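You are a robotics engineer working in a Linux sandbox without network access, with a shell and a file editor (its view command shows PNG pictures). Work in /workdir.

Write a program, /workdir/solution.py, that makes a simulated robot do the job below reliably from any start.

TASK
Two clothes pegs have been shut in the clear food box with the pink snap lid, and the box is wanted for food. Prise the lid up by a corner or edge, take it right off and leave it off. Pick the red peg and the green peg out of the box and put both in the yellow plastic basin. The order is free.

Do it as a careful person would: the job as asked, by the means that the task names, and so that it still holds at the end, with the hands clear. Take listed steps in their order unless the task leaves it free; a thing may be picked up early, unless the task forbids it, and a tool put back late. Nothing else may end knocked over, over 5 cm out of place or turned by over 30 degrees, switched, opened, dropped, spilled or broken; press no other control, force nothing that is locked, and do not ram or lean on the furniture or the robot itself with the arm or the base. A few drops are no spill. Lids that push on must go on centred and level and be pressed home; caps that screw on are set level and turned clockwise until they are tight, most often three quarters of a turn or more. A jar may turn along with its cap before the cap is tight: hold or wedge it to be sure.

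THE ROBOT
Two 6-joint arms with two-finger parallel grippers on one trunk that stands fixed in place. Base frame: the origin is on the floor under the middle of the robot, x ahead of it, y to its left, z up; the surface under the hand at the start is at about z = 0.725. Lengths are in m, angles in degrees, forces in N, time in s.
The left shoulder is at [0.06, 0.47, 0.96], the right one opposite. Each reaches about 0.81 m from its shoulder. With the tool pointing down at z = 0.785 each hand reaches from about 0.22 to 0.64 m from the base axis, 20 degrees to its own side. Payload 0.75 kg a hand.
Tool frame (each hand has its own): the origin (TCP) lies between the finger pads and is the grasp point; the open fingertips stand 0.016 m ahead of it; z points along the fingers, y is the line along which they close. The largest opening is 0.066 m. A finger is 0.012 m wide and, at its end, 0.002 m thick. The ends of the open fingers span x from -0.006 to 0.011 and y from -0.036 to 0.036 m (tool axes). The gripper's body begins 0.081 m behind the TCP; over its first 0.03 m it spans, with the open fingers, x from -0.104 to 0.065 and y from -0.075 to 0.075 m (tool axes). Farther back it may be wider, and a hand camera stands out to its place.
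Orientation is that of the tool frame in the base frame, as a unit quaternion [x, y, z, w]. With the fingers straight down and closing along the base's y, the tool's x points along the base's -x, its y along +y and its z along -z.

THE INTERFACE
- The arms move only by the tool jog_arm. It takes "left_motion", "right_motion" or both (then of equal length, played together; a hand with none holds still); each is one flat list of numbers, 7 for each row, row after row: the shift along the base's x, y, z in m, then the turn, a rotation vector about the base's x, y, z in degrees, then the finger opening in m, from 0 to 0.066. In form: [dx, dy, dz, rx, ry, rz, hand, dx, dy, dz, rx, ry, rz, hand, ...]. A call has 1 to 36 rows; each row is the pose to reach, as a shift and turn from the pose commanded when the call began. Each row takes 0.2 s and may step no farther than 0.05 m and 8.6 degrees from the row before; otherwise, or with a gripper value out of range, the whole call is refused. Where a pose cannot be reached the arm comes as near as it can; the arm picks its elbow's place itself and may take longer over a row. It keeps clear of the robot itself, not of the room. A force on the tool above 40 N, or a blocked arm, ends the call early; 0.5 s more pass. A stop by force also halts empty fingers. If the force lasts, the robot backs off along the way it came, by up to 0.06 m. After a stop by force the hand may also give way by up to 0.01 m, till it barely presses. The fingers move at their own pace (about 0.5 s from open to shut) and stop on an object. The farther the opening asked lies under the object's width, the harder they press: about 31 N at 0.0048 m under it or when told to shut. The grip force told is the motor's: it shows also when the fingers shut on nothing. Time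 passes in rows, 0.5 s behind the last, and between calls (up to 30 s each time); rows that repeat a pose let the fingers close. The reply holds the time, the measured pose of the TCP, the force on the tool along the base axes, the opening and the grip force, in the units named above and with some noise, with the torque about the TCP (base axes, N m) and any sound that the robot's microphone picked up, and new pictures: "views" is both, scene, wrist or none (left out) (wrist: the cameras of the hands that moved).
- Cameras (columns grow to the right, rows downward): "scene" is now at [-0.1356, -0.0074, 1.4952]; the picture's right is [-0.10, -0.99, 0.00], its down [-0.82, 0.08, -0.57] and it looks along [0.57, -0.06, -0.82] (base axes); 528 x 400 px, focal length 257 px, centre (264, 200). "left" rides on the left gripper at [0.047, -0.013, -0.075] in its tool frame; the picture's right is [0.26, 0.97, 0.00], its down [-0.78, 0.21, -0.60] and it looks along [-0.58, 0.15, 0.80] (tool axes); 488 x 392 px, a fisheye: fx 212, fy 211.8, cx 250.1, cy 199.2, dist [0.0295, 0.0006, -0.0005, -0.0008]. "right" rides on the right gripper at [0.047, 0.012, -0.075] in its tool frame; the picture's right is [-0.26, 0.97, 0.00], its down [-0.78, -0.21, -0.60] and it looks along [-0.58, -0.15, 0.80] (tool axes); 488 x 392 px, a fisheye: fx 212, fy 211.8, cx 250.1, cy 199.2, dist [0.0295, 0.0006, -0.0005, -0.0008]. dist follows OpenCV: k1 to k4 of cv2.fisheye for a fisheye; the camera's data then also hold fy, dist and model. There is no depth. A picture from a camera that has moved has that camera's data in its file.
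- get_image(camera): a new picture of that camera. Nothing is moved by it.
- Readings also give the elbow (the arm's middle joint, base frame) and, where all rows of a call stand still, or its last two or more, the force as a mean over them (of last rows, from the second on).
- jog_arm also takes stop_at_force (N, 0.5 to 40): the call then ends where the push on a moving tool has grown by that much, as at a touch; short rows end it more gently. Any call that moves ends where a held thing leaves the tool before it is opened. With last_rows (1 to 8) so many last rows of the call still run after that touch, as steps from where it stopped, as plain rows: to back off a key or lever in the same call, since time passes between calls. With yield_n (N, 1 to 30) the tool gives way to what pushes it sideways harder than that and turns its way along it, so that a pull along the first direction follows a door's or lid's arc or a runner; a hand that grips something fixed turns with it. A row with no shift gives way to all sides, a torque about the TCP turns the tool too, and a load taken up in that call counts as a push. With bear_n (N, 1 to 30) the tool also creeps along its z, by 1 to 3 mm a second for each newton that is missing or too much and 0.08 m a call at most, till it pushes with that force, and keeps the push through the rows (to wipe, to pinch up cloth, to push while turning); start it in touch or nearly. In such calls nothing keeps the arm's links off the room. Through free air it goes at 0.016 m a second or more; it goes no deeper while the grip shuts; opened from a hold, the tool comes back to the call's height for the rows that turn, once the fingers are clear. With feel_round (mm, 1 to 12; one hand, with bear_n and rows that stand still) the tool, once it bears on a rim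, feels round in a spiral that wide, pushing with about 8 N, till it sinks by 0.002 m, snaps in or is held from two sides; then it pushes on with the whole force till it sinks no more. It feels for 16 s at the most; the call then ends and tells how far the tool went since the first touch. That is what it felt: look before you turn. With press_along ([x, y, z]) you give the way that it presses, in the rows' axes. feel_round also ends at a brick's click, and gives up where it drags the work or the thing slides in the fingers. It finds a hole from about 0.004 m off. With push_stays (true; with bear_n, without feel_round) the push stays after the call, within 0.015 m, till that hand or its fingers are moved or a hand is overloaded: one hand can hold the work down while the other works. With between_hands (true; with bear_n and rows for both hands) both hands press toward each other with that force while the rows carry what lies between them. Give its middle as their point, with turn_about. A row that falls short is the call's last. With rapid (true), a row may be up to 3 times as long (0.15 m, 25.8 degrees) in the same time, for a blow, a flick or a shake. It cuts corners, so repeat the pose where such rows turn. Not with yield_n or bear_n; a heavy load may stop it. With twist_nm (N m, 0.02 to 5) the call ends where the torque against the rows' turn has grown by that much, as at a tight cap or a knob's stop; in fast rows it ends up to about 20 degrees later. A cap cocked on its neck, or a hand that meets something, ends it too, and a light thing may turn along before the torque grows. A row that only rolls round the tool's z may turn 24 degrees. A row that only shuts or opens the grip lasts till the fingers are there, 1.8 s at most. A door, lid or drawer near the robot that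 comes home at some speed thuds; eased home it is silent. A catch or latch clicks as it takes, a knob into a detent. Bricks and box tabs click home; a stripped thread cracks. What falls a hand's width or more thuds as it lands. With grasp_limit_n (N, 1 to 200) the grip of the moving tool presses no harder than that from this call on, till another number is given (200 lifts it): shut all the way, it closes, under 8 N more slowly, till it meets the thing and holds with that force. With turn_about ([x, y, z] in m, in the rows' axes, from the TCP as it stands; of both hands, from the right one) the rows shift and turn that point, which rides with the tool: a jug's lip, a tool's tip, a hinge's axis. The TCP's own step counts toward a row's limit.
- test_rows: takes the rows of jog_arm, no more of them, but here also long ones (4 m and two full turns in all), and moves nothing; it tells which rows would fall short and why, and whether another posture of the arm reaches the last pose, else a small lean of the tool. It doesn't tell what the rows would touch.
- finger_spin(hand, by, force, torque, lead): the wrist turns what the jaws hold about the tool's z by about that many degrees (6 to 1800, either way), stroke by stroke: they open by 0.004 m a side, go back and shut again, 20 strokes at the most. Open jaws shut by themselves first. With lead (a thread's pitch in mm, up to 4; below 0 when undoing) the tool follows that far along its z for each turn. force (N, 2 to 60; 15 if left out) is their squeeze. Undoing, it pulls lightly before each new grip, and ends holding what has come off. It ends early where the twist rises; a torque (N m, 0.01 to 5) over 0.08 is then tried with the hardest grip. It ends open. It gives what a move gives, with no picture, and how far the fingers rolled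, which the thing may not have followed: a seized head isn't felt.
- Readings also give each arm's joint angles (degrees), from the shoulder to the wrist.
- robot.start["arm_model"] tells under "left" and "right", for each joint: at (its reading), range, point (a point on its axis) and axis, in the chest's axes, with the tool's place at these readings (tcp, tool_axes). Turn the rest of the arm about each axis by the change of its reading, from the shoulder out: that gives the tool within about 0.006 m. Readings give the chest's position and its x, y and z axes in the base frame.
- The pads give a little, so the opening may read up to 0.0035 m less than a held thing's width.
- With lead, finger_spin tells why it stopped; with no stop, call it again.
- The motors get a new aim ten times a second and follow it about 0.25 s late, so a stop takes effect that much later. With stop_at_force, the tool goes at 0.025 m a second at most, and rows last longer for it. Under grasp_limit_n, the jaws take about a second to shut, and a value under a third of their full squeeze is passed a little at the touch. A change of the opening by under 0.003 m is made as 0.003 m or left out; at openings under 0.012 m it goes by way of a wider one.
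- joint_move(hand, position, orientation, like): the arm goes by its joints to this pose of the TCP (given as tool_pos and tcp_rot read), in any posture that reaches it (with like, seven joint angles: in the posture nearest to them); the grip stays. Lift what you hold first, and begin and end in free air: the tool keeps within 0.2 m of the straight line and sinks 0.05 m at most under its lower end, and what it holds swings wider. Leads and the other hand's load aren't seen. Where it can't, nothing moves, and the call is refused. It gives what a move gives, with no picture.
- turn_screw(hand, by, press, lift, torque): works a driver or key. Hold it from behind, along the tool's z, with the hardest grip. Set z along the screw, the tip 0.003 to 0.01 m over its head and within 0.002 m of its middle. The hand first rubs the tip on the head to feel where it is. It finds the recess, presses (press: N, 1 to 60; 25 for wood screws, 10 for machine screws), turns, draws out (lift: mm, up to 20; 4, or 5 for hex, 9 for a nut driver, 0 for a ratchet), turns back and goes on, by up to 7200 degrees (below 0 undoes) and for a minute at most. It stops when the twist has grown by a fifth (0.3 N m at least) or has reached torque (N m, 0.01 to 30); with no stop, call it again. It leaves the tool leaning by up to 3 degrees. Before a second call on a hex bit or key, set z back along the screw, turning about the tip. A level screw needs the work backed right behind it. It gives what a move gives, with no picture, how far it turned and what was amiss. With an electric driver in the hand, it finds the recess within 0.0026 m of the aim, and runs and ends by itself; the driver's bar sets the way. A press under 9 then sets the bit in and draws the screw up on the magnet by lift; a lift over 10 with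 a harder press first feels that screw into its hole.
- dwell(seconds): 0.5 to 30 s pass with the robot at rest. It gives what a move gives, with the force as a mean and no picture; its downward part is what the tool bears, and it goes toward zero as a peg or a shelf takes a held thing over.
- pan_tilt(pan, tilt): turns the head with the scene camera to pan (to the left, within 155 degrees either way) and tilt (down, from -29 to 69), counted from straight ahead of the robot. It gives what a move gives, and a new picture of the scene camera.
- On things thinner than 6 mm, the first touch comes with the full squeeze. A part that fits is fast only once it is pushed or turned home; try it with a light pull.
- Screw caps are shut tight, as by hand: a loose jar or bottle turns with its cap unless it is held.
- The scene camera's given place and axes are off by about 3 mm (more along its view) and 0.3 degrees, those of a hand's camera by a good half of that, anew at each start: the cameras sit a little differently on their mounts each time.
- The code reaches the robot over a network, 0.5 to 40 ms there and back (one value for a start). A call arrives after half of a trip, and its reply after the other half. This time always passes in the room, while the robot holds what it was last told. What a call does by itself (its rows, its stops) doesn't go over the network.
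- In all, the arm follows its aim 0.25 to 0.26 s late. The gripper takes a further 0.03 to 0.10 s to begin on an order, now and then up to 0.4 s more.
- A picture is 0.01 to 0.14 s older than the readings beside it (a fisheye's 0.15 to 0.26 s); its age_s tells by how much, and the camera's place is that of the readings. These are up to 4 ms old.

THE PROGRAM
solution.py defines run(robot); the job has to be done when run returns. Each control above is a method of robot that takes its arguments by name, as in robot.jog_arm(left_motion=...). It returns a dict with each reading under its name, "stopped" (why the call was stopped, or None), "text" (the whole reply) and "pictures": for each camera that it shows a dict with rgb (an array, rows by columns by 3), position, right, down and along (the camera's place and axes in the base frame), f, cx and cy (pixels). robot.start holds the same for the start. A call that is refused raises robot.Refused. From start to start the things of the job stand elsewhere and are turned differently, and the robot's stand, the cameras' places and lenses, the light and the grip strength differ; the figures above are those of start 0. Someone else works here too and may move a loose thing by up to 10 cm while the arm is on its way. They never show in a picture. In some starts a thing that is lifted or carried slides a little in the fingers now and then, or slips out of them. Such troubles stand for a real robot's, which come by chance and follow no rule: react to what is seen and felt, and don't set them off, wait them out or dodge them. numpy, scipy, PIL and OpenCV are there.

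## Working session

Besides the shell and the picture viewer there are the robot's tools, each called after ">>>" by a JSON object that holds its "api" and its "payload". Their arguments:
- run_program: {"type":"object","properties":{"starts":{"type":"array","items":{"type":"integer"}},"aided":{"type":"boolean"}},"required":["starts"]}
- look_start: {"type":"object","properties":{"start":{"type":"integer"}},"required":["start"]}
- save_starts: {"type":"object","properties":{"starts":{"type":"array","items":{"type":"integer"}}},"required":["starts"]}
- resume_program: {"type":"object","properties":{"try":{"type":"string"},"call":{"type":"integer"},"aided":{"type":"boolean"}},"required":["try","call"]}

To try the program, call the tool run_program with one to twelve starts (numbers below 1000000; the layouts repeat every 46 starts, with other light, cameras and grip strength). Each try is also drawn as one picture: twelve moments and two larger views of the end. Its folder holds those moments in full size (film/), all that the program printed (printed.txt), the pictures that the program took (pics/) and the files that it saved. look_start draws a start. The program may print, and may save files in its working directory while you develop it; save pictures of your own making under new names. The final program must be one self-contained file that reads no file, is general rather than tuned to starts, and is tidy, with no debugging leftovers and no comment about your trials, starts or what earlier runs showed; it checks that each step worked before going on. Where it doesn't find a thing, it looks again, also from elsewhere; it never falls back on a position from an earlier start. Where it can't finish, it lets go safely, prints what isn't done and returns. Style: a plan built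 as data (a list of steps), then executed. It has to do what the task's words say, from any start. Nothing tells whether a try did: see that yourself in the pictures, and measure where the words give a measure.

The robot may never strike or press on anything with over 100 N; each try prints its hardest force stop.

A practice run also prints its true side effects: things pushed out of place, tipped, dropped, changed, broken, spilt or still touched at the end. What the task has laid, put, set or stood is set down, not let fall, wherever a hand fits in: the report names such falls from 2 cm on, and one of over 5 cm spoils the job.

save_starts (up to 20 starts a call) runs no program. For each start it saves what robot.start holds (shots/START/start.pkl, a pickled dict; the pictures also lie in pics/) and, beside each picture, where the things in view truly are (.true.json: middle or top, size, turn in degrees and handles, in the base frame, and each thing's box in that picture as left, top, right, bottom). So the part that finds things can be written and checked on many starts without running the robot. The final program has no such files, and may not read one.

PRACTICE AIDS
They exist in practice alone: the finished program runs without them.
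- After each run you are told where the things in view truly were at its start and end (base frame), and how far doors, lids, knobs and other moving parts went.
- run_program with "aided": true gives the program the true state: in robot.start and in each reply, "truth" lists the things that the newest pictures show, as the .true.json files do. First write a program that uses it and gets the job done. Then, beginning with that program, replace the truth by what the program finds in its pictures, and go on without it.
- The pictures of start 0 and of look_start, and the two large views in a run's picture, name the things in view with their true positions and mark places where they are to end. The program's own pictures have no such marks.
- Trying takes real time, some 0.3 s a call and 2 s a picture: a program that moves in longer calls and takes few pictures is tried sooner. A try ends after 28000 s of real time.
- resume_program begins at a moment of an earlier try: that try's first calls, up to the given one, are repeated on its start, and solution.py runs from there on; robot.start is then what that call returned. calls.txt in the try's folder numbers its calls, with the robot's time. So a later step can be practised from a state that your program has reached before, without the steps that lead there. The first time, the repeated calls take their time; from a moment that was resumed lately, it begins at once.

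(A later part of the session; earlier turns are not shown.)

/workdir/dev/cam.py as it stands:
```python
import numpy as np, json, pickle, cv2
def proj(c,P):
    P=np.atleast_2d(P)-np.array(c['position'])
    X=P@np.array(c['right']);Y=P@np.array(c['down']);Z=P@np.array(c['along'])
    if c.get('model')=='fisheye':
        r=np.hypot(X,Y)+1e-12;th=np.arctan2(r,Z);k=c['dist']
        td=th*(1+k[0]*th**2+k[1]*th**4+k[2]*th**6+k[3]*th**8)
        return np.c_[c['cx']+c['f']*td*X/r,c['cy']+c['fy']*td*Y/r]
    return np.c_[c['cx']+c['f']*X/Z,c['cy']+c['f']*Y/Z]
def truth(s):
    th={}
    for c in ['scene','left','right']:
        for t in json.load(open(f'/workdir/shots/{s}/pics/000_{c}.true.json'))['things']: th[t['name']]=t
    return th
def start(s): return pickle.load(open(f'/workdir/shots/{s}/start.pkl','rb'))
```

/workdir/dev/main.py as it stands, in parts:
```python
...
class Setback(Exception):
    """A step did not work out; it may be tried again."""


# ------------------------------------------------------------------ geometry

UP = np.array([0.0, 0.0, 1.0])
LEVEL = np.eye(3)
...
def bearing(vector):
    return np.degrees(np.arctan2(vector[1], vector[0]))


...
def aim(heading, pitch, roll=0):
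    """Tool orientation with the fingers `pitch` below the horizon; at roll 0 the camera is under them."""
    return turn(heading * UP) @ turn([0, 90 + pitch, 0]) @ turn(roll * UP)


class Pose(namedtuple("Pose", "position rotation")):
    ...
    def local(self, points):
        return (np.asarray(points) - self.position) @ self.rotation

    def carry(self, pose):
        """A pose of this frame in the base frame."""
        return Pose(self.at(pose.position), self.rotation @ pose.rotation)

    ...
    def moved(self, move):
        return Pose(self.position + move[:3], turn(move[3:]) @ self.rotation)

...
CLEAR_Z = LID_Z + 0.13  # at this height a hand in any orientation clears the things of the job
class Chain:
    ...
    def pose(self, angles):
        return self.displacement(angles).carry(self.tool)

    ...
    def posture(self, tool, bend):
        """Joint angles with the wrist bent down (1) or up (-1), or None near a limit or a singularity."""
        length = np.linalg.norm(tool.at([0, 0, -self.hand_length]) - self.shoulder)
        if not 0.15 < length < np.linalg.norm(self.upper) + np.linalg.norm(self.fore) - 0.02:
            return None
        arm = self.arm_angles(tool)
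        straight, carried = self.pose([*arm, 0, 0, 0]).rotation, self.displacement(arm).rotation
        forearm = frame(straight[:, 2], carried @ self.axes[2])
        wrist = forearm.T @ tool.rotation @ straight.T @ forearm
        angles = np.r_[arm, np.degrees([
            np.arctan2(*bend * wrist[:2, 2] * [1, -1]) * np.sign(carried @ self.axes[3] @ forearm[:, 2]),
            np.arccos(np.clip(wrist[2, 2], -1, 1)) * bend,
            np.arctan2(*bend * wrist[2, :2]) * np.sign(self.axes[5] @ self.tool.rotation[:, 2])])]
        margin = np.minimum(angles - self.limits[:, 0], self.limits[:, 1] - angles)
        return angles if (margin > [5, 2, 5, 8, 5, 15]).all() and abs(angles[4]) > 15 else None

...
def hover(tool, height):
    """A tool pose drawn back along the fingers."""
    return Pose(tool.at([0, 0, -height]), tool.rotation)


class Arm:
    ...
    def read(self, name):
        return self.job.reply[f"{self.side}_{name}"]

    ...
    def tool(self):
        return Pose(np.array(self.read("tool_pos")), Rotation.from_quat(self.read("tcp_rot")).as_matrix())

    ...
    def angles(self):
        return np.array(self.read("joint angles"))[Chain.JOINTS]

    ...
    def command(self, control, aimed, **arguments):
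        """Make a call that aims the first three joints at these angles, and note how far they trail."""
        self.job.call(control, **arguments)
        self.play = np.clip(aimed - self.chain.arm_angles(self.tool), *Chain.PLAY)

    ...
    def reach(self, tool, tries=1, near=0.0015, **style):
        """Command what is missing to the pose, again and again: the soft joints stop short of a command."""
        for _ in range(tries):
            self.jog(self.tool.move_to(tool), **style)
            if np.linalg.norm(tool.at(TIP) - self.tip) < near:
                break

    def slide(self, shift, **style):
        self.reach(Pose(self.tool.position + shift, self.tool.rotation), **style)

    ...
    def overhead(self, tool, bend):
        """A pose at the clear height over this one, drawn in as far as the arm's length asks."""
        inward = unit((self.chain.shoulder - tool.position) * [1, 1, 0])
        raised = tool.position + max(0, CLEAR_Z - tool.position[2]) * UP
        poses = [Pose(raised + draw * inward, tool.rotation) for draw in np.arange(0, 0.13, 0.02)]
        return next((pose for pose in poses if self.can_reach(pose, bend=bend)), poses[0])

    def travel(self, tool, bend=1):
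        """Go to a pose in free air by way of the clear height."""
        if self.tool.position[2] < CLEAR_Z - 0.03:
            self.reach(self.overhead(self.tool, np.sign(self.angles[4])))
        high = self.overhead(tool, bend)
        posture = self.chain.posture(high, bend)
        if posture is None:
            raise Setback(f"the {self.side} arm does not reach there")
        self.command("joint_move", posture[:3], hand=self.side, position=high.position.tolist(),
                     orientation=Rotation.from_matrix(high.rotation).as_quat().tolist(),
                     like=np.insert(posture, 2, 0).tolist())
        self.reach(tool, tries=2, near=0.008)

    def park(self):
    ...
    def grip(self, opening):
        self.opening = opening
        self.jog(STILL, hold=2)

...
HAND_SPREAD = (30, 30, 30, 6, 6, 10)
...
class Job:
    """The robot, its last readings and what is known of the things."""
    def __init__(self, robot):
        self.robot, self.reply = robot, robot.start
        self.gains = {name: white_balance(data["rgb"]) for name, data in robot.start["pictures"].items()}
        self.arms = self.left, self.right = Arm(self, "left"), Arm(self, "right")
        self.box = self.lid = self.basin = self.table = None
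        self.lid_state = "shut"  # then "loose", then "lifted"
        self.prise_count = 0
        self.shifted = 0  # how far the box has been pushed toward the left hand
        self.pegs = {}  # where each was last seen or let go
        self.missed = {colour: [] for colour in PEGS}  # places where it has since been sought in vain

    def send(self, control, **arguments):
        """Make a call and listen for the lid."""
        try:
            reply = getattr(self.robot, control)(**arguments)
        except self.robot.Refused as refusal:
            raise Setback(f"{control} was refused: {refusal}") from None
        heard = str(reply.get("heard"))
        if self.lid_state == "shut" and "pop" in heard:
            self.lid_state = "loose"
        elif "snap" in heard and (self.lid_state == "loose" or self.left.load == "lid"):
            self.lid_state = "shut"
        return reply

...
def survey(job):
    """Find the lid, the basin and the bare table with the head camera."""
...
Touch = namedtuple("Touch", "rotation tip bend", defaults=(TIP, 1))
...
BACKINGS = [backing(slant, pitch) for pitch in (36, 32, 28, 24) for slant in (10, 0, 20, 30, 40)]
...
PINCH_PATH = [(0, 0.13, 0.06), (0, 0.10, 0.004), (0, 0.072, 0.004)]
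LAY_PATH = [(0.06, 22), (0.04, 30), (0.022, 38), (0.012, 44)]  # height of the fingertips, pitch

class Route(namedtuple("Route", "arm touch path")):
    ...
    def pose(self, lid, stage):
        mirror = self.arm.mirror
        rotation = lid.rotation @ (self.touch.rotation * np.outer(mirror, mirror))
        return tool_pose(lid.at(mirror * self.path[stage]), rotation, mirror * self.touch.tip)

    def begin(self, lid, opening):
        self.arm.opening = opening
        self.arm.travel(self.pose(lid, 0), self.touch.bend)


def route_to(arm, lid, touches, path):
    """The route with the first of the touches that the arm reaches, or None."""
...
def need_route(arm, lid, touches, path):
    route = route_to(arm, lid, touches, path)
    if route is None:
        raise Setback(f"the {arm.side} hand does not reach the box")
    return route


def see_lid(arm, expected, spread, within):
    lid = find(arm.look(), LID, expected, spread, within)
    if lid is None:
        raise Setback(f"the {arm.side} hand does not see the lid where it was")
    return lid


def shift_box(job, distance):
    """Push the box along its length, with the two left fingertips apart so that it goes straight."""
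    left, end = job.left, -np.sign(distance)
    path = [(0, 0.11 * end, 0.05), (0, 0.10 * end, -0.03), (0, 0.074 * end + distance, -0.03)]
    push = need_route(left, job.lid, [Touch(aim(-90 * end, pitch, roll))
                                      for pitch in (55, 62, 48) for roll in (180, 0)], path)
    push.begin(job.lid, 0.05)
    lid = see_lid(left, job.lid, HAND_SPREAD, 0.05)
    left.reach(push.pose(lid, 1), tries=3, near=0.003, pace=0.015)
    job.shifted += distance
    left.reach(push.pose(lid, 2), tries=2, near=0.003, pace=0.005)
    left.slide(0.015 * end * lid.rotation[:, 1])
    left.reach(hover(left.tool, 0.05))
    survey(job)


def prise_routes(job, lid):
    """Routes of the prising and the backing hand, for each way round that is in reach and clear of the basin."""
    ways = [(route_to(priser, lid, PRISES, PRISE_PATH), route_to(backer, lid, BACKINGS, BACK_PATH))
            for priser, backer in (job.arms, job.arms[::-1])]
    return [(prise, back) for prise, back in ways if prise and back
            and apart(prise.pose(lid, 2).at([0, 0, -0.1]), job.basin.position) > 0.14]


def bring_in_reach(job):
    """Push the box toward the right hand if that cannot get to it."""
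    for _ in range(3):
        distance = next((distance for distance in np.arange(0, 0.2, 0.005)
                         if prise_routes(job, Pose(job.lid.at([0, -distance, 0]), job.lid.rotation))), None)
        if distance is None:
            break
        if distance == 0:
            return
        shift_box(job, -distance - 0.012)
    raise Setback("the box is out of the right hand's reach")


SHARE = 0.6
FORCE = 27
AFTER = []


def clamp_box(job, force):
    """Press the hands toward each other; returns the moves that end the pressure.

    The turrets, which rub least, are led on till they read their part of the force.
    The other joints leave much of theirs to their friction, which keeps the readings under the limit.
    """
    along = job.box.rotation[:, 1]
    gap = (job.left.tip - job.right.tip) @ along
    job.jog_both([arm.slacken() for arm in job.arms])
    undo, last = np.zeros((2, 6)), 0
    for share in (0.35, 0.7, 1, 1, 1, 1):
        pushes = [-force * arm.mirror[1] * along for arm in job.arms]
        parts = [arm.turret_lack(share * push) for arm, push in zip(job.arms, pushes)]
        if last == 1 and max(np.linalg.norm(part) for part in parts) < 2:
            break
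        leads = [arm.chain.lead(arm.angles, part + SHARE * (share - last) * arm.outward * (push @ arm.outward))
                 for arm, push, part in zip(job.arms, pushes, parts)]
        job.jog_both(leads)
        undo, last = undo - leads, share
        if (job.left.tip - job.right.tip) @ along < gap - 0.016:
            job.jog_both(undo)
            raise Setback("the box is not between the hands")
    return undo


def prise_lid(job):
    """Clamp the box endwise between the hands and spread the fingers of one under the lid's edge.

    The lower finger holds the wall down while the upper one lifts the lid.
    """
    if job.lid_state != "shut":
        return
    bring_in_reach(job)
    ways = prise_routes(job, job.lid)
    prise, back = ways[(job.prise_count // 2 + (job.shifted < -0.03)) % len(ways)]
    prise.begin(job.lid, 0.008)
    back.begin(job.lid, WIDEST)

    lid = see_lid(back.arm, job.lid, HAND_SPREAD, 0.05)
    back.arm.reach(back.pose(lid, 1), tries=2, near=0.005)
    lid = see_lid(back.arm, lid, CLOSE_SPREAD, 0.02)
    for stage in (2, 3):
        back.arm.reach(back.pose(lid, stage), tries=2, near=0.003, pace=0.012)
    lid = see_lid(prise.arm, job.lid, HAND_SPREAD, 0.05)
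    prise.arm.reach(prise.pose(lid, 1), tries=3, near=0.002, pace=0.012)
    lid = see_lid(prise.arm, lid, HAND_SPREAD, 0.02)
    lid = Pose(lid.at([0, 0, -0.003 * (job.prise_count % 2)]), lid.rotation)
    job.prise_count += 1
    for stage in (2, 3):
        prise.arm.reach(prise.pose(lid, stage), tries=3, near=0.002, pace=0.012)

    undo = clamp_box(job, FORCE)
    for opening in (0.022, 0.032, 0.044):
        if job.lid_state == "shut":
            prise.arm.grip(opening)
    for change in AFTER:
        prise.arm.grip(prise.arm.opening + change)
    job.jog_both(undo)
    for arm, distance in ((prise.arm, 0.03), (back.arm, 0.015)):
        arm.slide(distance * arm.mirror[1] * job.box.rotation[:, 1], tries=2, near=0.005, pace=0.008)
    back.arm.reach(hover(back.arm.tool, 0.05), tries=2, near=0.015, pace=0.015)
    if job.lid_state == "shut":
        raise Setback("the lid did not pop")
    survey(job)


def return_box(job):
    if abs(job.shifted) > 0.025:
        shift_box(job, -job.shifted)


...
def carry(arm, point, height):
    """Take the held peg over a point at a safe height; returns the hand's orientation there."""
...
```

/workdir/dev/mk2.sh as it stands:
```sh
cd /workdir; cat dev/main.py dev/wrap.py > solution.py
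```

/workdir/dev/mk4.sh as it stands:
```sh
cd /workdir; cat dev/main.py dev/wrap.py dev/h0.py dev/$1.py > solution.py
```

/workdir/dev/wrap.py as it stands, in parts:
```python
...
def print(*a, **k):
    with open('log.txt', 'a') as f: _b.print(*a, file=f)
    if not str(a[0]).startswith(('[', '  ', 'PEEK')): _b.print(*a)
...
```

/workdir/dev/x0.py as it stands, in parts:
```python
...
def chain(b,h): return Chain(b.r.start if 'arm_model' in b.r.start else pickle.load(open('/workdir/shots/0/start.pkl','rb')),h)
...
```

```bash
cd /workdir; cp dev/main.py dev/main_v5.py; python3 - <<'E'
s=open('dev/main.py').read()
def rep(a,b,n=1):
    global s
    assert s.count(a)==n,(a,s.count(a))
    s=s.replace(a,b)
rep('''    """A step did not work out; it may be tried again."""
''','''    """A step did not work out; it may be tried again."""


class Refusal(Setback):
    """The robot refused a call, so nothing has moved."""
''')
rep('raise Setback(f"{control} was refused: {refusal}") from None','raise Refusal(f"{control} was refused: {refusal}") from None')
rep('''    def travel(self, tool, bend=1):
        """Go to a pose in free air by way of the clear height."""
        if self.tool.position[2] < CLEAR_Z - 0.03:
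            self.reach(self.overhead(self.tool, np.sign(self.angles[4])))
        high = self.overhead(tool, bend)
        posture = self.chain.posture(high, bend)
        if posture is None:
            raise Setback(f"the {self.side} arm does not reach there")
        self.command("joint_move", posture[:3], hand=self.side, position=high.position.tolist(),
                     orientation=Rotation.from_matrix(high.rotation).as_quat().tolist(),
                     like=np.insert(posture, 2, 0).tolist())
        self.reach(tool, tries=2, near=0.008)
''','''    def swing(self, tool, bend):
        posture = self.chain.posture(tool, bend)
        if posture is None:
            raise Setback(f"the {self.side} arm does not reach there")
        self.command("joint_move", posture[:3], hand=self.side, position=tool.position.tolist(),
                     orientation=Rotation.from_matrix(tool.rotation).as_quat().tolist(),
                     like=np.insert(posture, 2, 0).tolist())

    def travel(self, tool, bend=1):
        """Go to a pose in free air by way of the clear height, in two legs if there is no direct way."""
        if self.tool.position[2] < CLEAR_Z - 0.03:
            self.reach(self.overhead(self.tool, np.sign(self.angles[4])))
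        high = self.overhead(tool, bend)
        try:
            self.swing(high, bend)
        except Refusal:
            halfway = np.r_[(self.tool.position + high.position)[:2] / 2, CLEAR_Z + 0.04]
            self.swing(Pose(halfway, aim(bearing(halfway - self.chain.shoulder), 60)), 1)
            self.swing(high, bend)
        self.reach(tool, tries=2, near=0.008)
''')
rep('(margin > [5, 2, 5, 8, 5, 15])','(margin > [5, 4, 5, 8, 5, 15])')
rep('''        self.shifted = 0  # how far the box has been pushed toward the left hand
''','''        self.shifted = np.zeros(3)  # how far the box has been pushed from its place, in its own axes
''')
a=s.index('def shift_box(job, distance):'); b=s.index('def prise_routes')
s=s[:a]+'''def shift_box(job, axis, distance):
    """Push the box along one of its axes, with the two left fingertips apart so that it goes straight."""
    left, way = job.left, np.sign(distance) * LEVEL[axis]
    wall = -WALLS[axis] * way
    path = [wall - 0.036 * way + 0.05 * UP, wall - 0.026 * way - 0.03 * UP, wall + abs(distance) * way - 0.03 * UP]
    push = need_route(left, job.lid, [Touch(aim(bearing(way), pitch, roll))
                                      for pitch in (55, 62, 48) for roll in (180, 0)], path)
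    push.begin(job.lid, 0.05)
    lid = see_lid(left, job.lid, HAND_SPREAD, 0.05)
    left.reach(push.pose(lid, 1), tries=3, near=0.003, pace=0.015)
    before = job.box
    left.reach(push.pose(lid, 2), tries=2, near=0.003, pace=0.005)
    left.slide(-0.015 * lid.rotation @ way)
    left.reach(hover(left.tool, 0.05))
    survey(job)
    job.shifted += before.local(job.box.position)


'''+s[b:]
a=s.index('def bring_in_reach(job):'); b=s.index('def clamp_box')
s=s[:a]+'''def bring_in_reach(job):
    """Push the box toward the right shoulder if that hand cannot get to it.

    It is drawn in as well as pushed across, which keeps the left hand clear of what the box stands on.
    """
    for _ in range(3):
        shifts = np.outer(np.arange(0, 0.2, 0.005), INWARD)
        shift = next((shift for shift in shifts if prise_routes(job, job.lid.carry(Pose(shift, LEVEL)))), None)
        if shift is None:
            break
        if not shift.any():
            return
        shift = shift + 0.012 * INWARD
        if shift[0] < -0.02:
            shift_box(job, 0, shift[0])
        shift_box(job, 1, shift[1] + 0.4 * shift[0] * (shift[0] >= -0.02))
    raise Setback("the box is out of the right hand's reach")


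'''+s[b:]
rep('''def clamp_box(job, force):''','''def clamp_box(job):''')
rep("pushes = [-force * arm.mirror[1] * along for arm in job.arms]","pushes = [-CLAMP_FORCE * arm.mirror[1] * along for arm in job.arms]")
rep("part + SHARE * (share - last)","part + 0.6 * (share - last)")
rep("undo = clamp_box(job, FORCE)","undo = clamp_box(job)")
rep('''    for change in AFTER:
        prise.arm.grip(prise.arm.opening + change)
''','')
rep("ways[(job.prise_count // 2 + (job.shifted < -0.03)) % len(ways)]","ways[job.prise_count // 2 % len(ways)]")
rep('''    if abs(job.shifted) > 0.025:
        shift_box(job, -job.shifted)
''','''    for axis in (1, 0):
        if np.linalg.norm(job.shifted) > 0.03 and abs(job.shifted[axis]) > 0.015:
            shift_box(job, axis, -job.shifted[axis])
''')
rep('''LAY_PATH = [''','''WALLS = (0.052, 0.074)  # how far the long walls and the end walls are from the middle
INWARD = np.array([-0.55, -0.83, 0])
CLAMP_FORCE = 27
LAY_PATH = [''')
open('dev/main.py','w').write(s)
E
cat > dev/t35.py <<'E'
import sys,numpy as np
sys.path.insert(0,'dev')
from main import *
from cam import truth,start
class R: Refused=RuntimeError
idx=lambda L,t:[k for k,u in enumerate(L) if u is t][0]
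for s in range(46):
    r=R(); r.start=start(s); T=truth(s); job=Job(r)
    tl=Pose(np.array(T['lid']['centre']),LEVEL); job.basin=Pose(np.array(T['plastic basin']['centre']),LEVEL)
    for d in np.arange(0,0.2,0.005):
        if prise_routes(job,tl.carry(Pose(d*INWARD,LEVEL))): break
    if not d: continue
    sh=(d+0.012)*INWARD; lid=tl.carry(Pose(sh,LEVEL))
    print(s,d,sh.round(3),[(p.arm.side,idx(BACKINGS,b.touch)) for p,b in prise_routes(job,lid)])
    for at,axis,distance in ((tl,0,sh[0]),(tl.carry(Pose(sh*[1,0,0],LEVEL)),1,sh[1]),(lid,1,-sh[1]),(tl.carry(Pose(sh*[1,0,0],LEVEL)),0,-sh[0])):
        way=np.sign(distance)*LEVEL[axis]; wall=-WALLS[axis]*way
        path = [wall - 0.036 * way + 0.05 * UP, wall - 0.026 * way - 0.03 * UP, wall + abs(distance) * way - 0.03 * UP]
        TT=[Touch(aim(bearing(way), pitch, roll)) for pitch in (55, 62, 48) for roll in (180, 0)]
        p=route_to(job.left,at,TT,path)
        print('   ',axis,round(distance,3),p and (idx(TT,p.touch),job.left.chain.posture(p.pose(at,1),1).round().tolist()))
E
python3 dev/t35.py
```

```text
8 0.015 [-0.015 -0.022  0.   ] [('left', 2)]
    0 -0.015 (2, [19.0, 38.0, 75.0, 9.0, 94.0, 17.0])
    1 -0.022 (0, [-9.0, 7.0, 140.0, 48.0, 50.0, 44.0])
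    1 0.022 (0, [53.0, 36.0, 82.0, -20.0, 91.0, -32.0])
    0 0.015 (0, [55.0, -4.0, 165.0, -94.0, 28.0, -36.0])
34 0.05 [-0.034 -0.051  0.   ] [('left', 3)]
    0 -0.034 (0, [14.0, 57.0, 55.0, 8.0, 102.0, 14.0])
    1 -0.051 (0, [-16.0, 21.0, 128.0, 45.0, 52.0, 39.0])
    1 0.051 (0, [54.0, 48.0, 74.0, -20.0, 88.0, -30.0])
    0 0.034 (0, [54.0, 7.0, 158.0, -104.0, 28.0, -26.0])
36 0.05 [-0.034 -0.051  0.   ] [('left', 2), ('right', 0)]
    0 -0.034 (0, [14.0, 51.0, 61.0, 8.0, 102.0, 13.0])
    1 -0.051 (0, [-17.0, 16.0, 133.0, 44.0, 52.0, 39.0])
    1 0.051 (0, [53.0, 41.0, 81.0, -20.0, 87.0, -30.0])
    0 0.034 (0, [53.0, 1.0, 164.0, -106.0, 28.0, -25.0])
```

```bash
cd /workdir; python3 - <<'E'
s=open('dev/main.py').read()
def rep(a,b,n=1):
    global s
    assert s.count(a)==n,(a,s.count(a))
    s=s.replace(a,b)
a=s.index('def bring_in_reach(job):'); b=s.index('def clamp_box')
s=s[:a]+'''def bring_in_reach(job):
    """Push the box toward the right hand if that cannot get to it.

    Before a long push it is drawn in, which keeps the left hand clear of what the box stands on.
    """
    for _ in range(4):
        distance = next((distance for distance in np.arange(0, 0.2, 0.005)
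                         if prise_routes(job, Pose(job.lid.at([0, -distance, 0]), job.lid.rotation))), None)
        if distance is None:
            break
        if distance == 0:
            return
        if distance > 0.025 and job.shifted[0] > -0.015:
            shift_box(job, 0, -0.03)
        else:
            shift_box(job, 1, -distance - 0.012)
    raise Setback("the box is out of the right hand's reach")


'''+s[b:]
rep('INWARD = np.array([-0.55, -0.83, 0])\n','')
rep('''    before = job.box
    left.reach(push.pose(lid, 2)''','''    left.reach(push.pose(lid, 2)''')
rep('''    survey(job)
    job.shifted += before.local(job.box.position)
''','''    follow_box(job)
''')
rep('''def shift_box(job, axis, distance):''','''def follow_box(job):
    """Look where the hands have left the box."""
    before = job.box
    survey(job)
    job.shifted += before.local(job.box.position)[:2]


def shift_box(job, axis, distance):''')
rep('self.shifted = np.zeros(3)','self.shifted = np.zeros(2)')
rep('''    if job.lid_state == "shut":
        raise Setback("the lid did not pop")
    survey(job)
''','''    follow_box(job)
    if job.lid_state == "shut":
        raise Setback("the lid did not pop")
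''')
rep('''    for axis in (1, 0):
        if np.linalg.norm(job.shifted) > 0.03 and abs(job.shifted[axis]) > 0.015:
            shift_box(job, axis, -job.shifted[axis])
''','''    for _ in range(2):
        if np.linalg.norm(job.shifted) > 0.037:
            axis = np.argmax(np.abs(job.shifted))
            shift_box(job, axis, -job.shifted[axis])
''')
open('dev/main.py','w').write(s)
E
sh dev/mk2.sh; python3 -c "import ast;ast.parse(open('solution.py').read())"
```

```text
(no output)
```

>>> {"api": "run_program", "payload": {"starts": [34,36,8,28,38,12], "aided": true}}

```text
start 34: the program ran to its end; ended at 274 s after 198 calls; force stops 0; side effects: none; picture: runs/061_start34/film.png
truly, at the start (base frame, m): food box middle [0.4, 0.331, 0.789], turned 90.0 degrees; plastic basin middle [0.36, 0.072, 0.751], turned -71.0 degrees; lid middle [0.4, 0.331, 0.816], turned 90.0 degrees; round chopping board middle [0.42, 0.331, 0.742], turned 90.0 degrees; clothes peg middle [0.601, 0.525, 0.73], turned 90.0 degrees; clothes peg jaw middle [0.601, 0.536, 0.73], turned to -0.0 degrees (shut 0.0, open 26.0)
truly, at the end (base frame, m): food box middle [0.359, 0.328, 0.789], turned 103.0 degrees; clothes peg middle [0.348, 0.32, 0.769], turned 115.0 degrees; plastic basin middle [0.36, 0.072, 0.751], turned -71.0 degrees; clothes peg middle [0.341, 0.358, 0.769], turned 107.0 degrees; lid middle [0.35, 0.59, 0.73], turned 90.0 degrees; tea cup middle [0.508, -0.595, 0.781], turned 90.0 degrees; tea cup middle [0.501, -0.519, 0.781], turned 90.0 degrees; clothes peg jaw middle [0.338, 0.369, 0.769], turned to -0.0 degrees (shut 0.0, open 26.0); clothes peg jaw middle [0.343, 0.33, 0.769], turned to -0.0 degrees (shut 0.0, open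 26.0); tea cup middle [0.572, -0.598, 0.781], turned 90.0 degrees; garlic clove middle [0.485, -0.72, 0.732], turned 111.0 degrees; round chopping board middle [0.42, 0.331, 0.742], turned 90.0 degrees; garlic clove middle [0.526, -0.722, 0.732], turned 161.0 degrees; teapot lid middle [0.668, -0.566, 0.888], turned -120.0 degrees; stone pestle middle [0.584, -0.749, 0.8], turned 90.0 degrees; garlic clove middle [0.525, -0.756, 0.732], turned -174.0 degrees
truly, parts that move: clothes peg jaw turns from 0 (shut) to 26 (open) degrees: -0 at the start, -0 to -0 on the way, -0 at the end; clothes peg jaw turns from 0 (shut) to 26 (open) degrees: -0 at the start, -0 to -0 on the way, -0 at the end; clothes peg jaw turns from 0 (shut) to 26 (open) degrees: -0 at the start, -0 to -0 on the way, -0 at the end; clothes peg jaw turns from 0 (shut) to 26 (open) degrees: -0 at the start, -0 to -0 on the way, -0 at the end; clothes peg jaw turns from 0 (shut) to 26 (open) degrees: -0 at the start, -0 to -0 on the way, -0 at the end; clothes peg jaw turns from 0 (shut) to 26 (open) degrees: -0 at the start, -0 to -0 on the way, -0 at the end; clothes peg jaw turns from 0 (shut) to 26 (open) degrees: -0 at the start, -0 to -0 on the way, -0 at the end; clothes peg jaw turns from 0 (shut) to 26 (open) degrees: -0 at the start, -0 to -0 on the way, -0 at the end
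prise the lid up: the box is not between the hands
put the green peg in the basin: the left hand does not reach the peg
put the green peg in the basin: the left hand does not reach there
put the green peg in the basin: the left hand does not reach there
put the green peg in the basin: the left hand does not reach there
put the green peg in the basin: the left hand does not reach there
put the green peg in the basin: the left hand does not reach there
put the green peg in the basin: the left hand does not reach there
put the green peg in the basin: the left hand does not reach there
Not done: put the green peg in the basin; put the red peg in the basin; check the basin; clear the hands

start 36: the program ran to its end; ended at 363 s after 263 calls; force stops 7, the hardest at 40 N; side effects: none; picture: runs/061_start36/film.png
truly, at the start (base frame, m): food box middle [0.4, 0.336, 0.789], turned 90.0 degrees; plastic basin middle [0.483, -0.014, 0.751], turned -139.0 degrees; lid middle [0.4, 0.336, 0.816], turned 90.0 degrees; round chopping board middle [0.42, 0.336, 0.742], turned 90.0 degrees; clothes peg middle [0.601, 0.53, 0.73], turned 90.0 degrees; clothes peg jaw middle [0.601, 0.541, 0.73], turned to -0.0 degrees (shut 0.0, open 26.0)
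truly, at the end (base frame, m): food box middle [0.37, 0.312, 0.789], turned 108.0 degrees; clothes peg middle [0.381, 0.255, 0.769], turned 98.0 degrees; plastic basin middle [0.483, -0.014, 0.751], turned -139.0 degrees; clothes peg middle [0.392, 0.272, 0.769], turned 85.0 degrees; tea cup middle [0.501, -0.519, 0.781], turned 90.0 degrees; tea cup middle [0.508, -0.595, 0.781], turned 90.0 degrees; lid middle [0.37, 0.312, 0.816], turned 108.0 degrees; tea cup middle [0.572, -0.598, 0.781], turned 90.0 degrees; garlic clove middle [0.485, -0.72, 0.732], turned 111.0 degrees; round chopping board middle [0.42, 0.336, 0.742], turned 90.0 degrees; garlic clove middle [0.526, -0.722, 0.732], turned 161.0 degrees; teapot lid middle [0.668, -0.566, 0.888], turned -120.0 degrees; clothes peg jaw middle [0.392, 0.283, 0.769], turned to -0.0 degrees (shut 0.0, open 26.0); stone pestle middle [0.584, -0.749, 0.8], turned 90.0 degrees; garlic clove middle [0.525, -0.756, 0.732], turned -174.0 degrees; clothes peg jaw middle [0.38, 0.266, 0.769], turned to -0.0 degrees (shut 0.0, open 26.0)
truly, parts that move: clothes peg jaw turns from 0 (shut) to 26 (open) degrees: -0 at the start, -0 to -0 on the way, -0 at the end; clothes peg jaw turns from 0 (shut) to 26 (open) degrees: -0 at the start, -0 to -0 on the way, -0 at the end; clothes peg jaw turns from 0 (shut) to 26 (open) degrees: -0 at the start, -0 to -0 on the way, -0 at the end; clothes peg jaw turns from 0 (shut) to 26 (open) degrees: -0 at the start, -0 to -0 on the way, -0 at the end; clothes peg jaw turns from 0 (shut) to 26 (open) degrees: -0 at the start, -0 to -0 on the way, -0 at the end; clothes peg jaw turns from 0 (shut) to 26 (open) degrees: -0 at the start, -0 to -0 on the way, -0 at the end; clothes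 peg jaw turns from 0 (shut) to 26 (open) degrees: -0 at the start, -0 to -0 on the way, -0 at the end; clothes peg jaw turns from 0 (shut) to 26 (open) degrees: -0 at the start, -0 to -0 on the way, -0 at the end
prise the lid up: stopped in row 5 (right hand): the force on the tool passed its limit at 40 N (the readings are from after the stop); the commanded pose is now the measured one
prise the lid up: stopped in row 5 (right hand): the force on the tool passed its limit at 40 N (the readings are from after the stop); the commanded pose is now the measured one
prise the lid up: stopped in row 5 (right hand): the force on the tool passed its limit at 40 N (the readings are from after the stop); the commanded pose is now the measured one
prise the lid up: stopped in row 4 (right hand): the force on the tool passed its limit at 40 N (the readings are from after the stop); the commanded pose is now the measured one
prise the lid up: stopped in row 4 (right hand): the force on the tool passed its limit at 40 N (the readings are from after the stop); the commanded pose is now the measured one
prise the lid up: stopped in row 3 (right hand): the force on the tool passed its limit at 40 N (the readings are from after the stop); the commanded pose is now the measured one
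prise the lid up: stopped in row 5 (right hand): the force on the tool passed its limit at 40 N (the readings are from after the stop); the commanded pose is now the measured one
Not done: prise the lid up; push the box back; take the lid off; put the green peg in the basin; put the red peg in the basin; check the basin; clear the hands

start 8: the program ran to its end; ended at 379 s after 283 calls; force stops 6, the hardest at 40 N; side effects: none; picture: runs/061_start8/film.png
truly, at the start (base frame, m): food box middle [0.4, 0.294, 0.789], turned 90.0 degrees; plastic basin middle [0.409, 0.039, 0.751], turned -100.0 degrees; lid middle [0.4, 0.294, 0.816], turned 90.0 degrees; round chopping board middle [0.42, 0.294, 0.742], turned 90.0 degrees; clothes peg middle [0.601, 0.488, 0.73], turned 90.0 degrees; clothes peg jaw middle [0.601, 0.499, 0.73], turned to -0.0 degrees (shut 0.0, open 26.0)
truly, at the end (base frame, m): food box middle [0.414, 0.274, 0.789], turned 105.0 degrees; clothes peg middle [0.433, 0.232, 0.769], turned 104.0 degrees; plastic basin middle [0.409, 0.039, 0.751], turned -100.0 degrees; clothes peg middle [0.431, 0.261, 0.769], turned 100.0 degrees; tea cup middle [0.502, -0.569, 0.781], turned 90.0 degrees; tea cup middle [0.508, -0.645, 0.781], turned 90.0 degrees; tea cup middle [0.573, -0.648, 0.781], turned 90.0 degrees; lid middle [0.414, 0.273, 0.816], turned 105.0 degrees; teapot lid middle [0.668, -0.616, 0.888], turned -120.0 degrees; clothes peg jaw middle [0.429, 0.272, 0.769], turned to -0.0 degrees (shut 0.0, open 26.0); round chopping board middle [0.423, 0.29, 0.742], turned 91.0 degrees; tea tray middle [0.615, -0.5, 0.742], turned 87.0 degrees; teapot middle [0.67, -0.613, 0.818], turned -120.0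 degrees; stone pestle middle [0.584, -0.799, 0.8], turned 90.0 degrees; clothes peg jaw middle [0.43, 0.243, 0.769], turned to -0.0 degrees (shut 0.0, open 26.0)
truly, parts that move: clothes peg jaw turns from 0 (shut) to 26 (open) degrees: -0 at the start, -0 to -0 on the way, -0 at the end; clothes peg jaw turns from 0 (shut) to 26 (open) degrees: -0 at the start, -0 to -0 on the way, -0 at the end; clothes peg jaw turns from 0 (shut) to 26 (open) degrees: -0 at the start, -0 to -0 on the way, -0 at the end; clothes peg jaw turns from 0 (shut) to 26 (open) degrees: -0 at the start, -0 to -0 on the way, -0 at the end; clothes peg jaw turns from 0 (shut) to 26 (open) degrees: -0 at the start, -0 to -0 on the way, -0 at the end; clothes peg jaw turns from 0 (shut) to 26 (open) degrees: -0 at the start, -0 to -0 on the way, -0 at the end; clothes peg jaw turns from 0 (shut) to 26 (open) degrees: -0 at the start, -0 to -0 on the way, -0 at the end; clothes peg jaw turns from 0 (shut) to 26 (open) degrees: -0 at the start, -0 to -0 on the way, -0 at the end
prise the lid up: stopped in row 5 (right hand): the force on the tool passed its limit at 40 N (the readings are from after the stop); the commanded pose is now the measured one
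prise the lid up: the lid did not pop
prise the lid up: stopped in row 1 (right hand): the force on the tool passed its limit at 40 N (the readings are from after the stop); the commanded pose is now the measured one
prise the lid up: stopped in row 4 (right hand): the force on the tool passed its limit at 40 N (the readings are from after the stop); the commanded pose is now the measured one
prise the lid up: stopped in row 5 (right hand): the force on the tool passed its limit at 40 N (the readings are from after the stop); the commanded pose is now the measured one
prise the lid up: stopped in row 2 (right hand): the force on the tool passed its limit at 40 N (the readings are from after the stop); the commanded pose is now the measured one
prise the lid up: stopped in row 5 (right hand): the force on the tool passed its limit at 40 N (the readings are from after the stop); the commanded pose is now the measured one
Not done: prise the lid up; push the box back; take the lid off; put the green peg in the basin; put the red peg in the basin; check the basin; clear the hands

start 28: the program ran to its end; ended at 424 s after 321 calls; force stops 5, the hardest at 40 N; side effects: none; picture: runs/061_start28/film.png
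truly, at the start (base frame, m): food box middle [0.45, 0.236, 0.789], turned 90.0 degrees; plastic basin middle [0.455, -0.056, 0.751], turned -170.0 degrees; lid middle [0.45, 0.236, 0.816], turned 90.0 degrees; round chopping board middle [0.47, 0.236, 0.742], turned 90.0 degrees; clothes peg middle [0.651, 0.43, 0.73], turned 90.0 degrees; clothes peg jaw middle [0.651, 0.441, 0.73], turned to -0.0 degrees (shut 0.0, open 26.0)
truly, at the end (base frame, m): food box middle [0.479, 0.223, 0.789], turned 90.0 degrees; clothes peg middle [0.434, -0.056, 0.745], turned 87.0 degrees; plastic basin middle [0.446, -0.046, 0.751], turned -172.0 degrees; clothes peg middle [0.447, -0.054, 0.734], turned 80.0 degrees; lid middle [0.405, 0.494, 0.73], turned 92.0 degrees; tea cup middle [0.552, -0.569, 0.781], turned 90.0 degrees; tea cup middle [0.558, -0.645, 0.781], turned 90.0 degrees; tea cup middle [0.623, -0.648, 0.781], turned 90.0 degrees; garlic clove middle [0.534, -0.804, 0.732], turned 136.0 degrees; teapot lid middle [0.718, -0.616, 0.888], turned -120.0 degrees; garlic clove middle [0.577, -0.772, 0.732], turned 161.0 degrees; tea tray middle [0.665, -0.5, 0.742], turned 87.0 degrees; garlic clove middle [0.575, -0.805, 0.732], turned -174.0 degrees; stone pestle middle [0.634, -0.799, 0.8], turned 90.0 degrees; teapot middle [0.72, -0.613, 0.818], turned -120.0 degrees; clothes peg jaw middle [0.651, 0.441, 0.73], turned to -0.0 degrees (shut 0.0, open 26.0)
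truly, parts that move: clothes peg jaw turns from 0 (shut) to 26 (open) degrees: -0 at the start, -0 to -0 on the way, -0 at the end; clothes peg jaw turns from 0 (shut) to 26 (open) degrees: -0 at the start, -0 to -0 on the way, -0 at the end; clothes peg jaw turns from 0 (shut) to 26 (open) degrees: -0 at the start, -0 to -0 on the way, -0 at the end; clothes peg jaw turns from 0 (shut) to 26 (open) degrees: -0 at the start, -0 to -0 on the way, -0 at the end; clothes peg jaw turns from 0 (shut) to 26 (open) degrees: -0 at the start, -0 to -0 on the way, -0 at the end; clothes peg jaw turns from 0 (shut) to 26 (open) degrees: -0 at the start, -0 to -0 on the way, -0 at the end; clothes peg jaw turns from 0 (shut) to 26 (open) degrees: -0 at the start, -0 to -0 on the way, -0 at the end; clothes peg jaw turns from 0 (shut) to 26 (open) degrees: -0 at the start, -0 to -0 on the way, -0 at the end
prise the lid up: stopped in row 1 (right hand): the force on the tool passed its limit at 40 N (the readings are from after the stop); the commanded pose is now the measured one
prise the lid up: stopped in row 4 (right hand): the force on the tool passed its limit at 40 N (the readings are from after the stop); the commanded pose is now the measured one
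prise the lid up: stopped in row 5 (right hand): the force on the tool passed its limit at 40 N (the readings are from after the stop); the commanded pose is now the measured one
prise the lid up: stopped in row 4 (right hand): the force on the tool passed its limit at 40 N (the readings are from after the stop); the commanded pose is now the measured one
prise the lid up: stopped in row 5 (right hand): the force on the tool passed its limit at 40 N (the readings are from after the stop); the commanded pose is now the measured one
Done: the lid is off and both pegs are in the basin.

start 38: the program ran to its end; ended at 328 s after 238 calls; force stops 5, the hardest at 40 N; side effects: none; picture: runs/061_start38/film.png
truly, at the start (base frame, m): food box middle [0.4, 0.275, 0.789], turned 90.0 degrees; plastic basin middle [0.531, 0.001, 0.751], turned -5.0 degrees; lid middle [0.4, 0.275, 0.816], turned 90.0 degrees; round chopping board middle [0.42, 0.275, 0.742], turned 90.0 degrees; clothes peg middle [0.601, 0.469, 0.73], turned 90.0 degrees; clothes peg jaw middle [0.601, 0.48, 0.73], turned to -0.0 degrees (shut 0.0, open 26.0)
truly, at the end (base frame, m): food box middle [0.325, 0.283, 0.789], turned 111.0 degrees; plastic basin middle [0.531, 0.001, 0.751], turned -5.0 degrees; clothes peg middle [0.306, 0.303, 0.769], turned 145.0 degrees; tea cup middle [0.501, -0.569, 0.781], turned 90.0 degrees; tea cup middle [0.508, -0.645, 0.781], turned 90.0 degrees; lid middle [0.325, 0.283, 0.816], turned 111.0 degrees; tea cup middle [0.572, -0.648, 0.781], turned 90.0 degrees; clothes peg jaw middle [0.297, 0.309, 0.769], turned to -0.0 degrees (shut 0.0, open 26.0); garlic clove middle [0.485, -0.77, 0.732], turned 111.0 degrees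; teapot lid middle [0.668, -0.616, 0.888], turned -120.0 degrees; garlic clove middle [0.526, -0.772, 0.732], turned 161.0 degrees; tea tray middle [0.615, -0.5, 0.742], turned 87.0 degrees; teapot middle [0.669, -0.613, 0.818], turned -120.0 degrees; round chopping board middle [0.42, 0.275, 0.742], turned 90.0 degrees; stone pestle middle [0.584, -0.799, 0.8], turned 90.0 degrees; garlic clove middle [0.525, -0.806, 0.732], turned -174.0 degrees
truly, parts that move: clothes peg jaw turns from 0 (shut) to 26 (open) degrees: -0 at the start, -0 to -0 on the way, -0 at the end; clothes peg jaw turns from 0 (shut) to 26 (open) degrees: -0 at the start, -0 to -0 on the way, -0 at the end; clothes peg jaw turns from 0 (shut) to 26 (open) degrees: -0 at the start, -0 to -0 on the way, -0 at the end; clothes peg jaw turns from 0 (shut) to 26 (open) degrees: -0 at the start, -0 to -0 on the way, -0 at the end; clothes peg jaw turns from 0 (shut) to 26 (open) degrees: -0 at the start, -0 to -0 on the way, -0 at the end; clothes peg jaw turns from 0 (shut) to 26 (open) degrees: -0 at the start, -0 to -0 on the way, -0 at the end; clothes peg jaw turns from 0 (shut) to 26 (open) degrees: -0 at the start, -0 to -0 on the way, -0 at the end; clothes peg jaw turns from 0 (shut) to 26 (open) degrees: -0 at the start, -0 to -0 on the way, -0 at the end
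prise the lid up: stopped in row 5 (right hand): the force on the tool passed its limit at 40 N (the readings are from after the stop); the commanded pose is now the measured one
prise the lid up: the lid did not pop
prise the lid up: stopped in row 5 (right hand): the force on the tool passed its limit at 40 N (the readings are from after the stop); the commanded pose is now the measured one
prise the lid up: stopped in row 5 (right hand): the force on the tool passed its limit at 40 N (the readings are from after the stop); the commanded pose is now the measured one
prise the lid up: the box is not between the hands
prise the lid up: stopped in row 5 (right hand): the force on the tool passed its limit at 40 N (the readings are from after the stop); the commanded pose is now the measured one
prise the lid up: stopped in row 4 (right hand): the force on the tool passed its limit at 40 N (the readings are from after the stop); the commanded pose is now the measured one
Not done: prise the lid up; push the box back; take the lid off; put the green peg in the basin; put the red peg in the basin; check the basin; clear the hands

start 12: the program ran to its end; ended at 338 s after 246 calls; force stops 7, the hardest at 40 N; side effects: none; picture: runs/061_start12/film.png
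truly, at the start (base frame, m): food box middle [0.4, 0.246, 0.789], turned 90.0 degrees; plastic basin middle [0.352, -0.042, 0.751], turned 116.0 degrees; lid middle [0.4, 0.246, 0.816], turned 90.0 degrees; round chopping board middle [0.42, 0.246, 0.742], turned 90.0 degrees; clothes peg middle [0.601, 0.44, 0.73], turned 90.0 degrees; clothes peg jaw middle [0.601, 0.451, 0.73], turned to -0.0 degrees (shut 0.0, open 26.0)
truly, at the end (base frame, m): food box middle [0.409, 0.288, 0.789], turned 123.0 degrees; clothes peg middle [0.432, 0.235, 0.769], turned 111.0 degrees; plastic basin middle [0.352, -0.042, 0.751], turned 116.0 degrees; clothes peg middle [0.434, 0.254, 0.769], turned 98.0 degrees; tea cup middle [0.502, -0.569, 0.781], turned 90.0 degrees; tea cup middle [0.508, -0.645, 0.781], turned 90.0 degrees; tea cup middle [0.573, -0.648, 0.781], turned 90.0 degrees; lid middle [0.409, 0.288, 0.816], turned 123.0 degrees; garlic clove middle [0.486, -0.77, 0.732], turned 111.0 degrees; teapot lid middle [0.668, -0.616, 0.888], turned -120.0 degrees; garlic clove middle [0.527, -0.772, 0.732], turned 161.0 degrees; clothes peg jaw middle [0.432, 0.265, 0.769], turned to -0.0 degrees (shut 0.0, open 26.0); tea tray middle [0.615, -0.5, 0.742], turned 87.0 degrees; teapot middle [0.67, -0.613, 0.818], turned -120.0 degrees; stone pestle middle [0.584, -0.799, 0.8], turned 90.0 degrees; clothes peg jaw middle [0.428, 0.245, 0.769], turned to -0.0 degrees (shut 0.0, open 26.0)
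truly, parts that move: clothes peg jaw turns from 0 (shut) to 26 (open) degrees: -0 at the start, -0 to -0 on the way, -0 at the end; clothes peg jaw turns from 0 (shut) to 26 (open) degrees: -0 at the start, -0 to -0 on the way, -0 at the end; clothes peg jaw turns from 0 (shut) to 26 (open) degrees: -0 at the start, -0 to -0 on the way, -0 at the end; clothes peg jaw turns from 0 (shut) to 26 (open) degrees: -0 at the start, -0 to -0 on the way, -0 at the end; clothes peg jaw turns from 0 (shut) to 26 (open) degrees: -0 at the start, -0 to -0 on the way, -0 at the end; clothes peg jaw turns from 0 (shut) to 26 (open) degrees: -0 at the start, -0 to -0 on the way, -0 at the end; clothes peg jaw turns from 0 (shut) to 26 (open) degrees: -0 at the start, -0 to -0 on the way, -0 at the end; clothes peg jaw turns from 0 (shut) to 26 (open) degrees: -0 at the start, -0 to -0 on the way, -0 at the end
prise the lid up: stopped in row 4 (right hand): the force on the tool passed its limit at 40 N (the readings are from after the stop); the commanded pose is now the measured one
prise the lid up: stopped in row 5 (right hand): the force on the tool passed its limit at 40 N (the readings are from after the stop); the commanded pose is now the measured one
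prise the lid up: stopped in row 4 (right hand): the force on the tool passed its limit at 40 N (the readings are from after the stop); the commanded pose is now the measured one
prise the lid up: stopped in row 2 (right hand): the force on the tool passed its limit at 40 N (the readings are from after the stop); the commanded pose is now the measured one
prise the lid up: stopped in row 5 (right hand): the force on the tool passed its limit at 40 N (the readings are from after the stop); the commanded pose is now the measured one
prise the lid up: stopped in row 4 (right hand): the force on the tool passed its limit at 40 N (the readings are from after the stop); the commanded pose is now the measured one
prise the lid up: stopped in row 5 (right hand): the force on the tool passed its limit at 40 N (the readings are from after the stop); the commanded pose is now the measured one
Not done: prise the lid up; push the box back; take the lid off; put the green peg in the basin; put the red peg in the basin; check the basin; clear the hands
```

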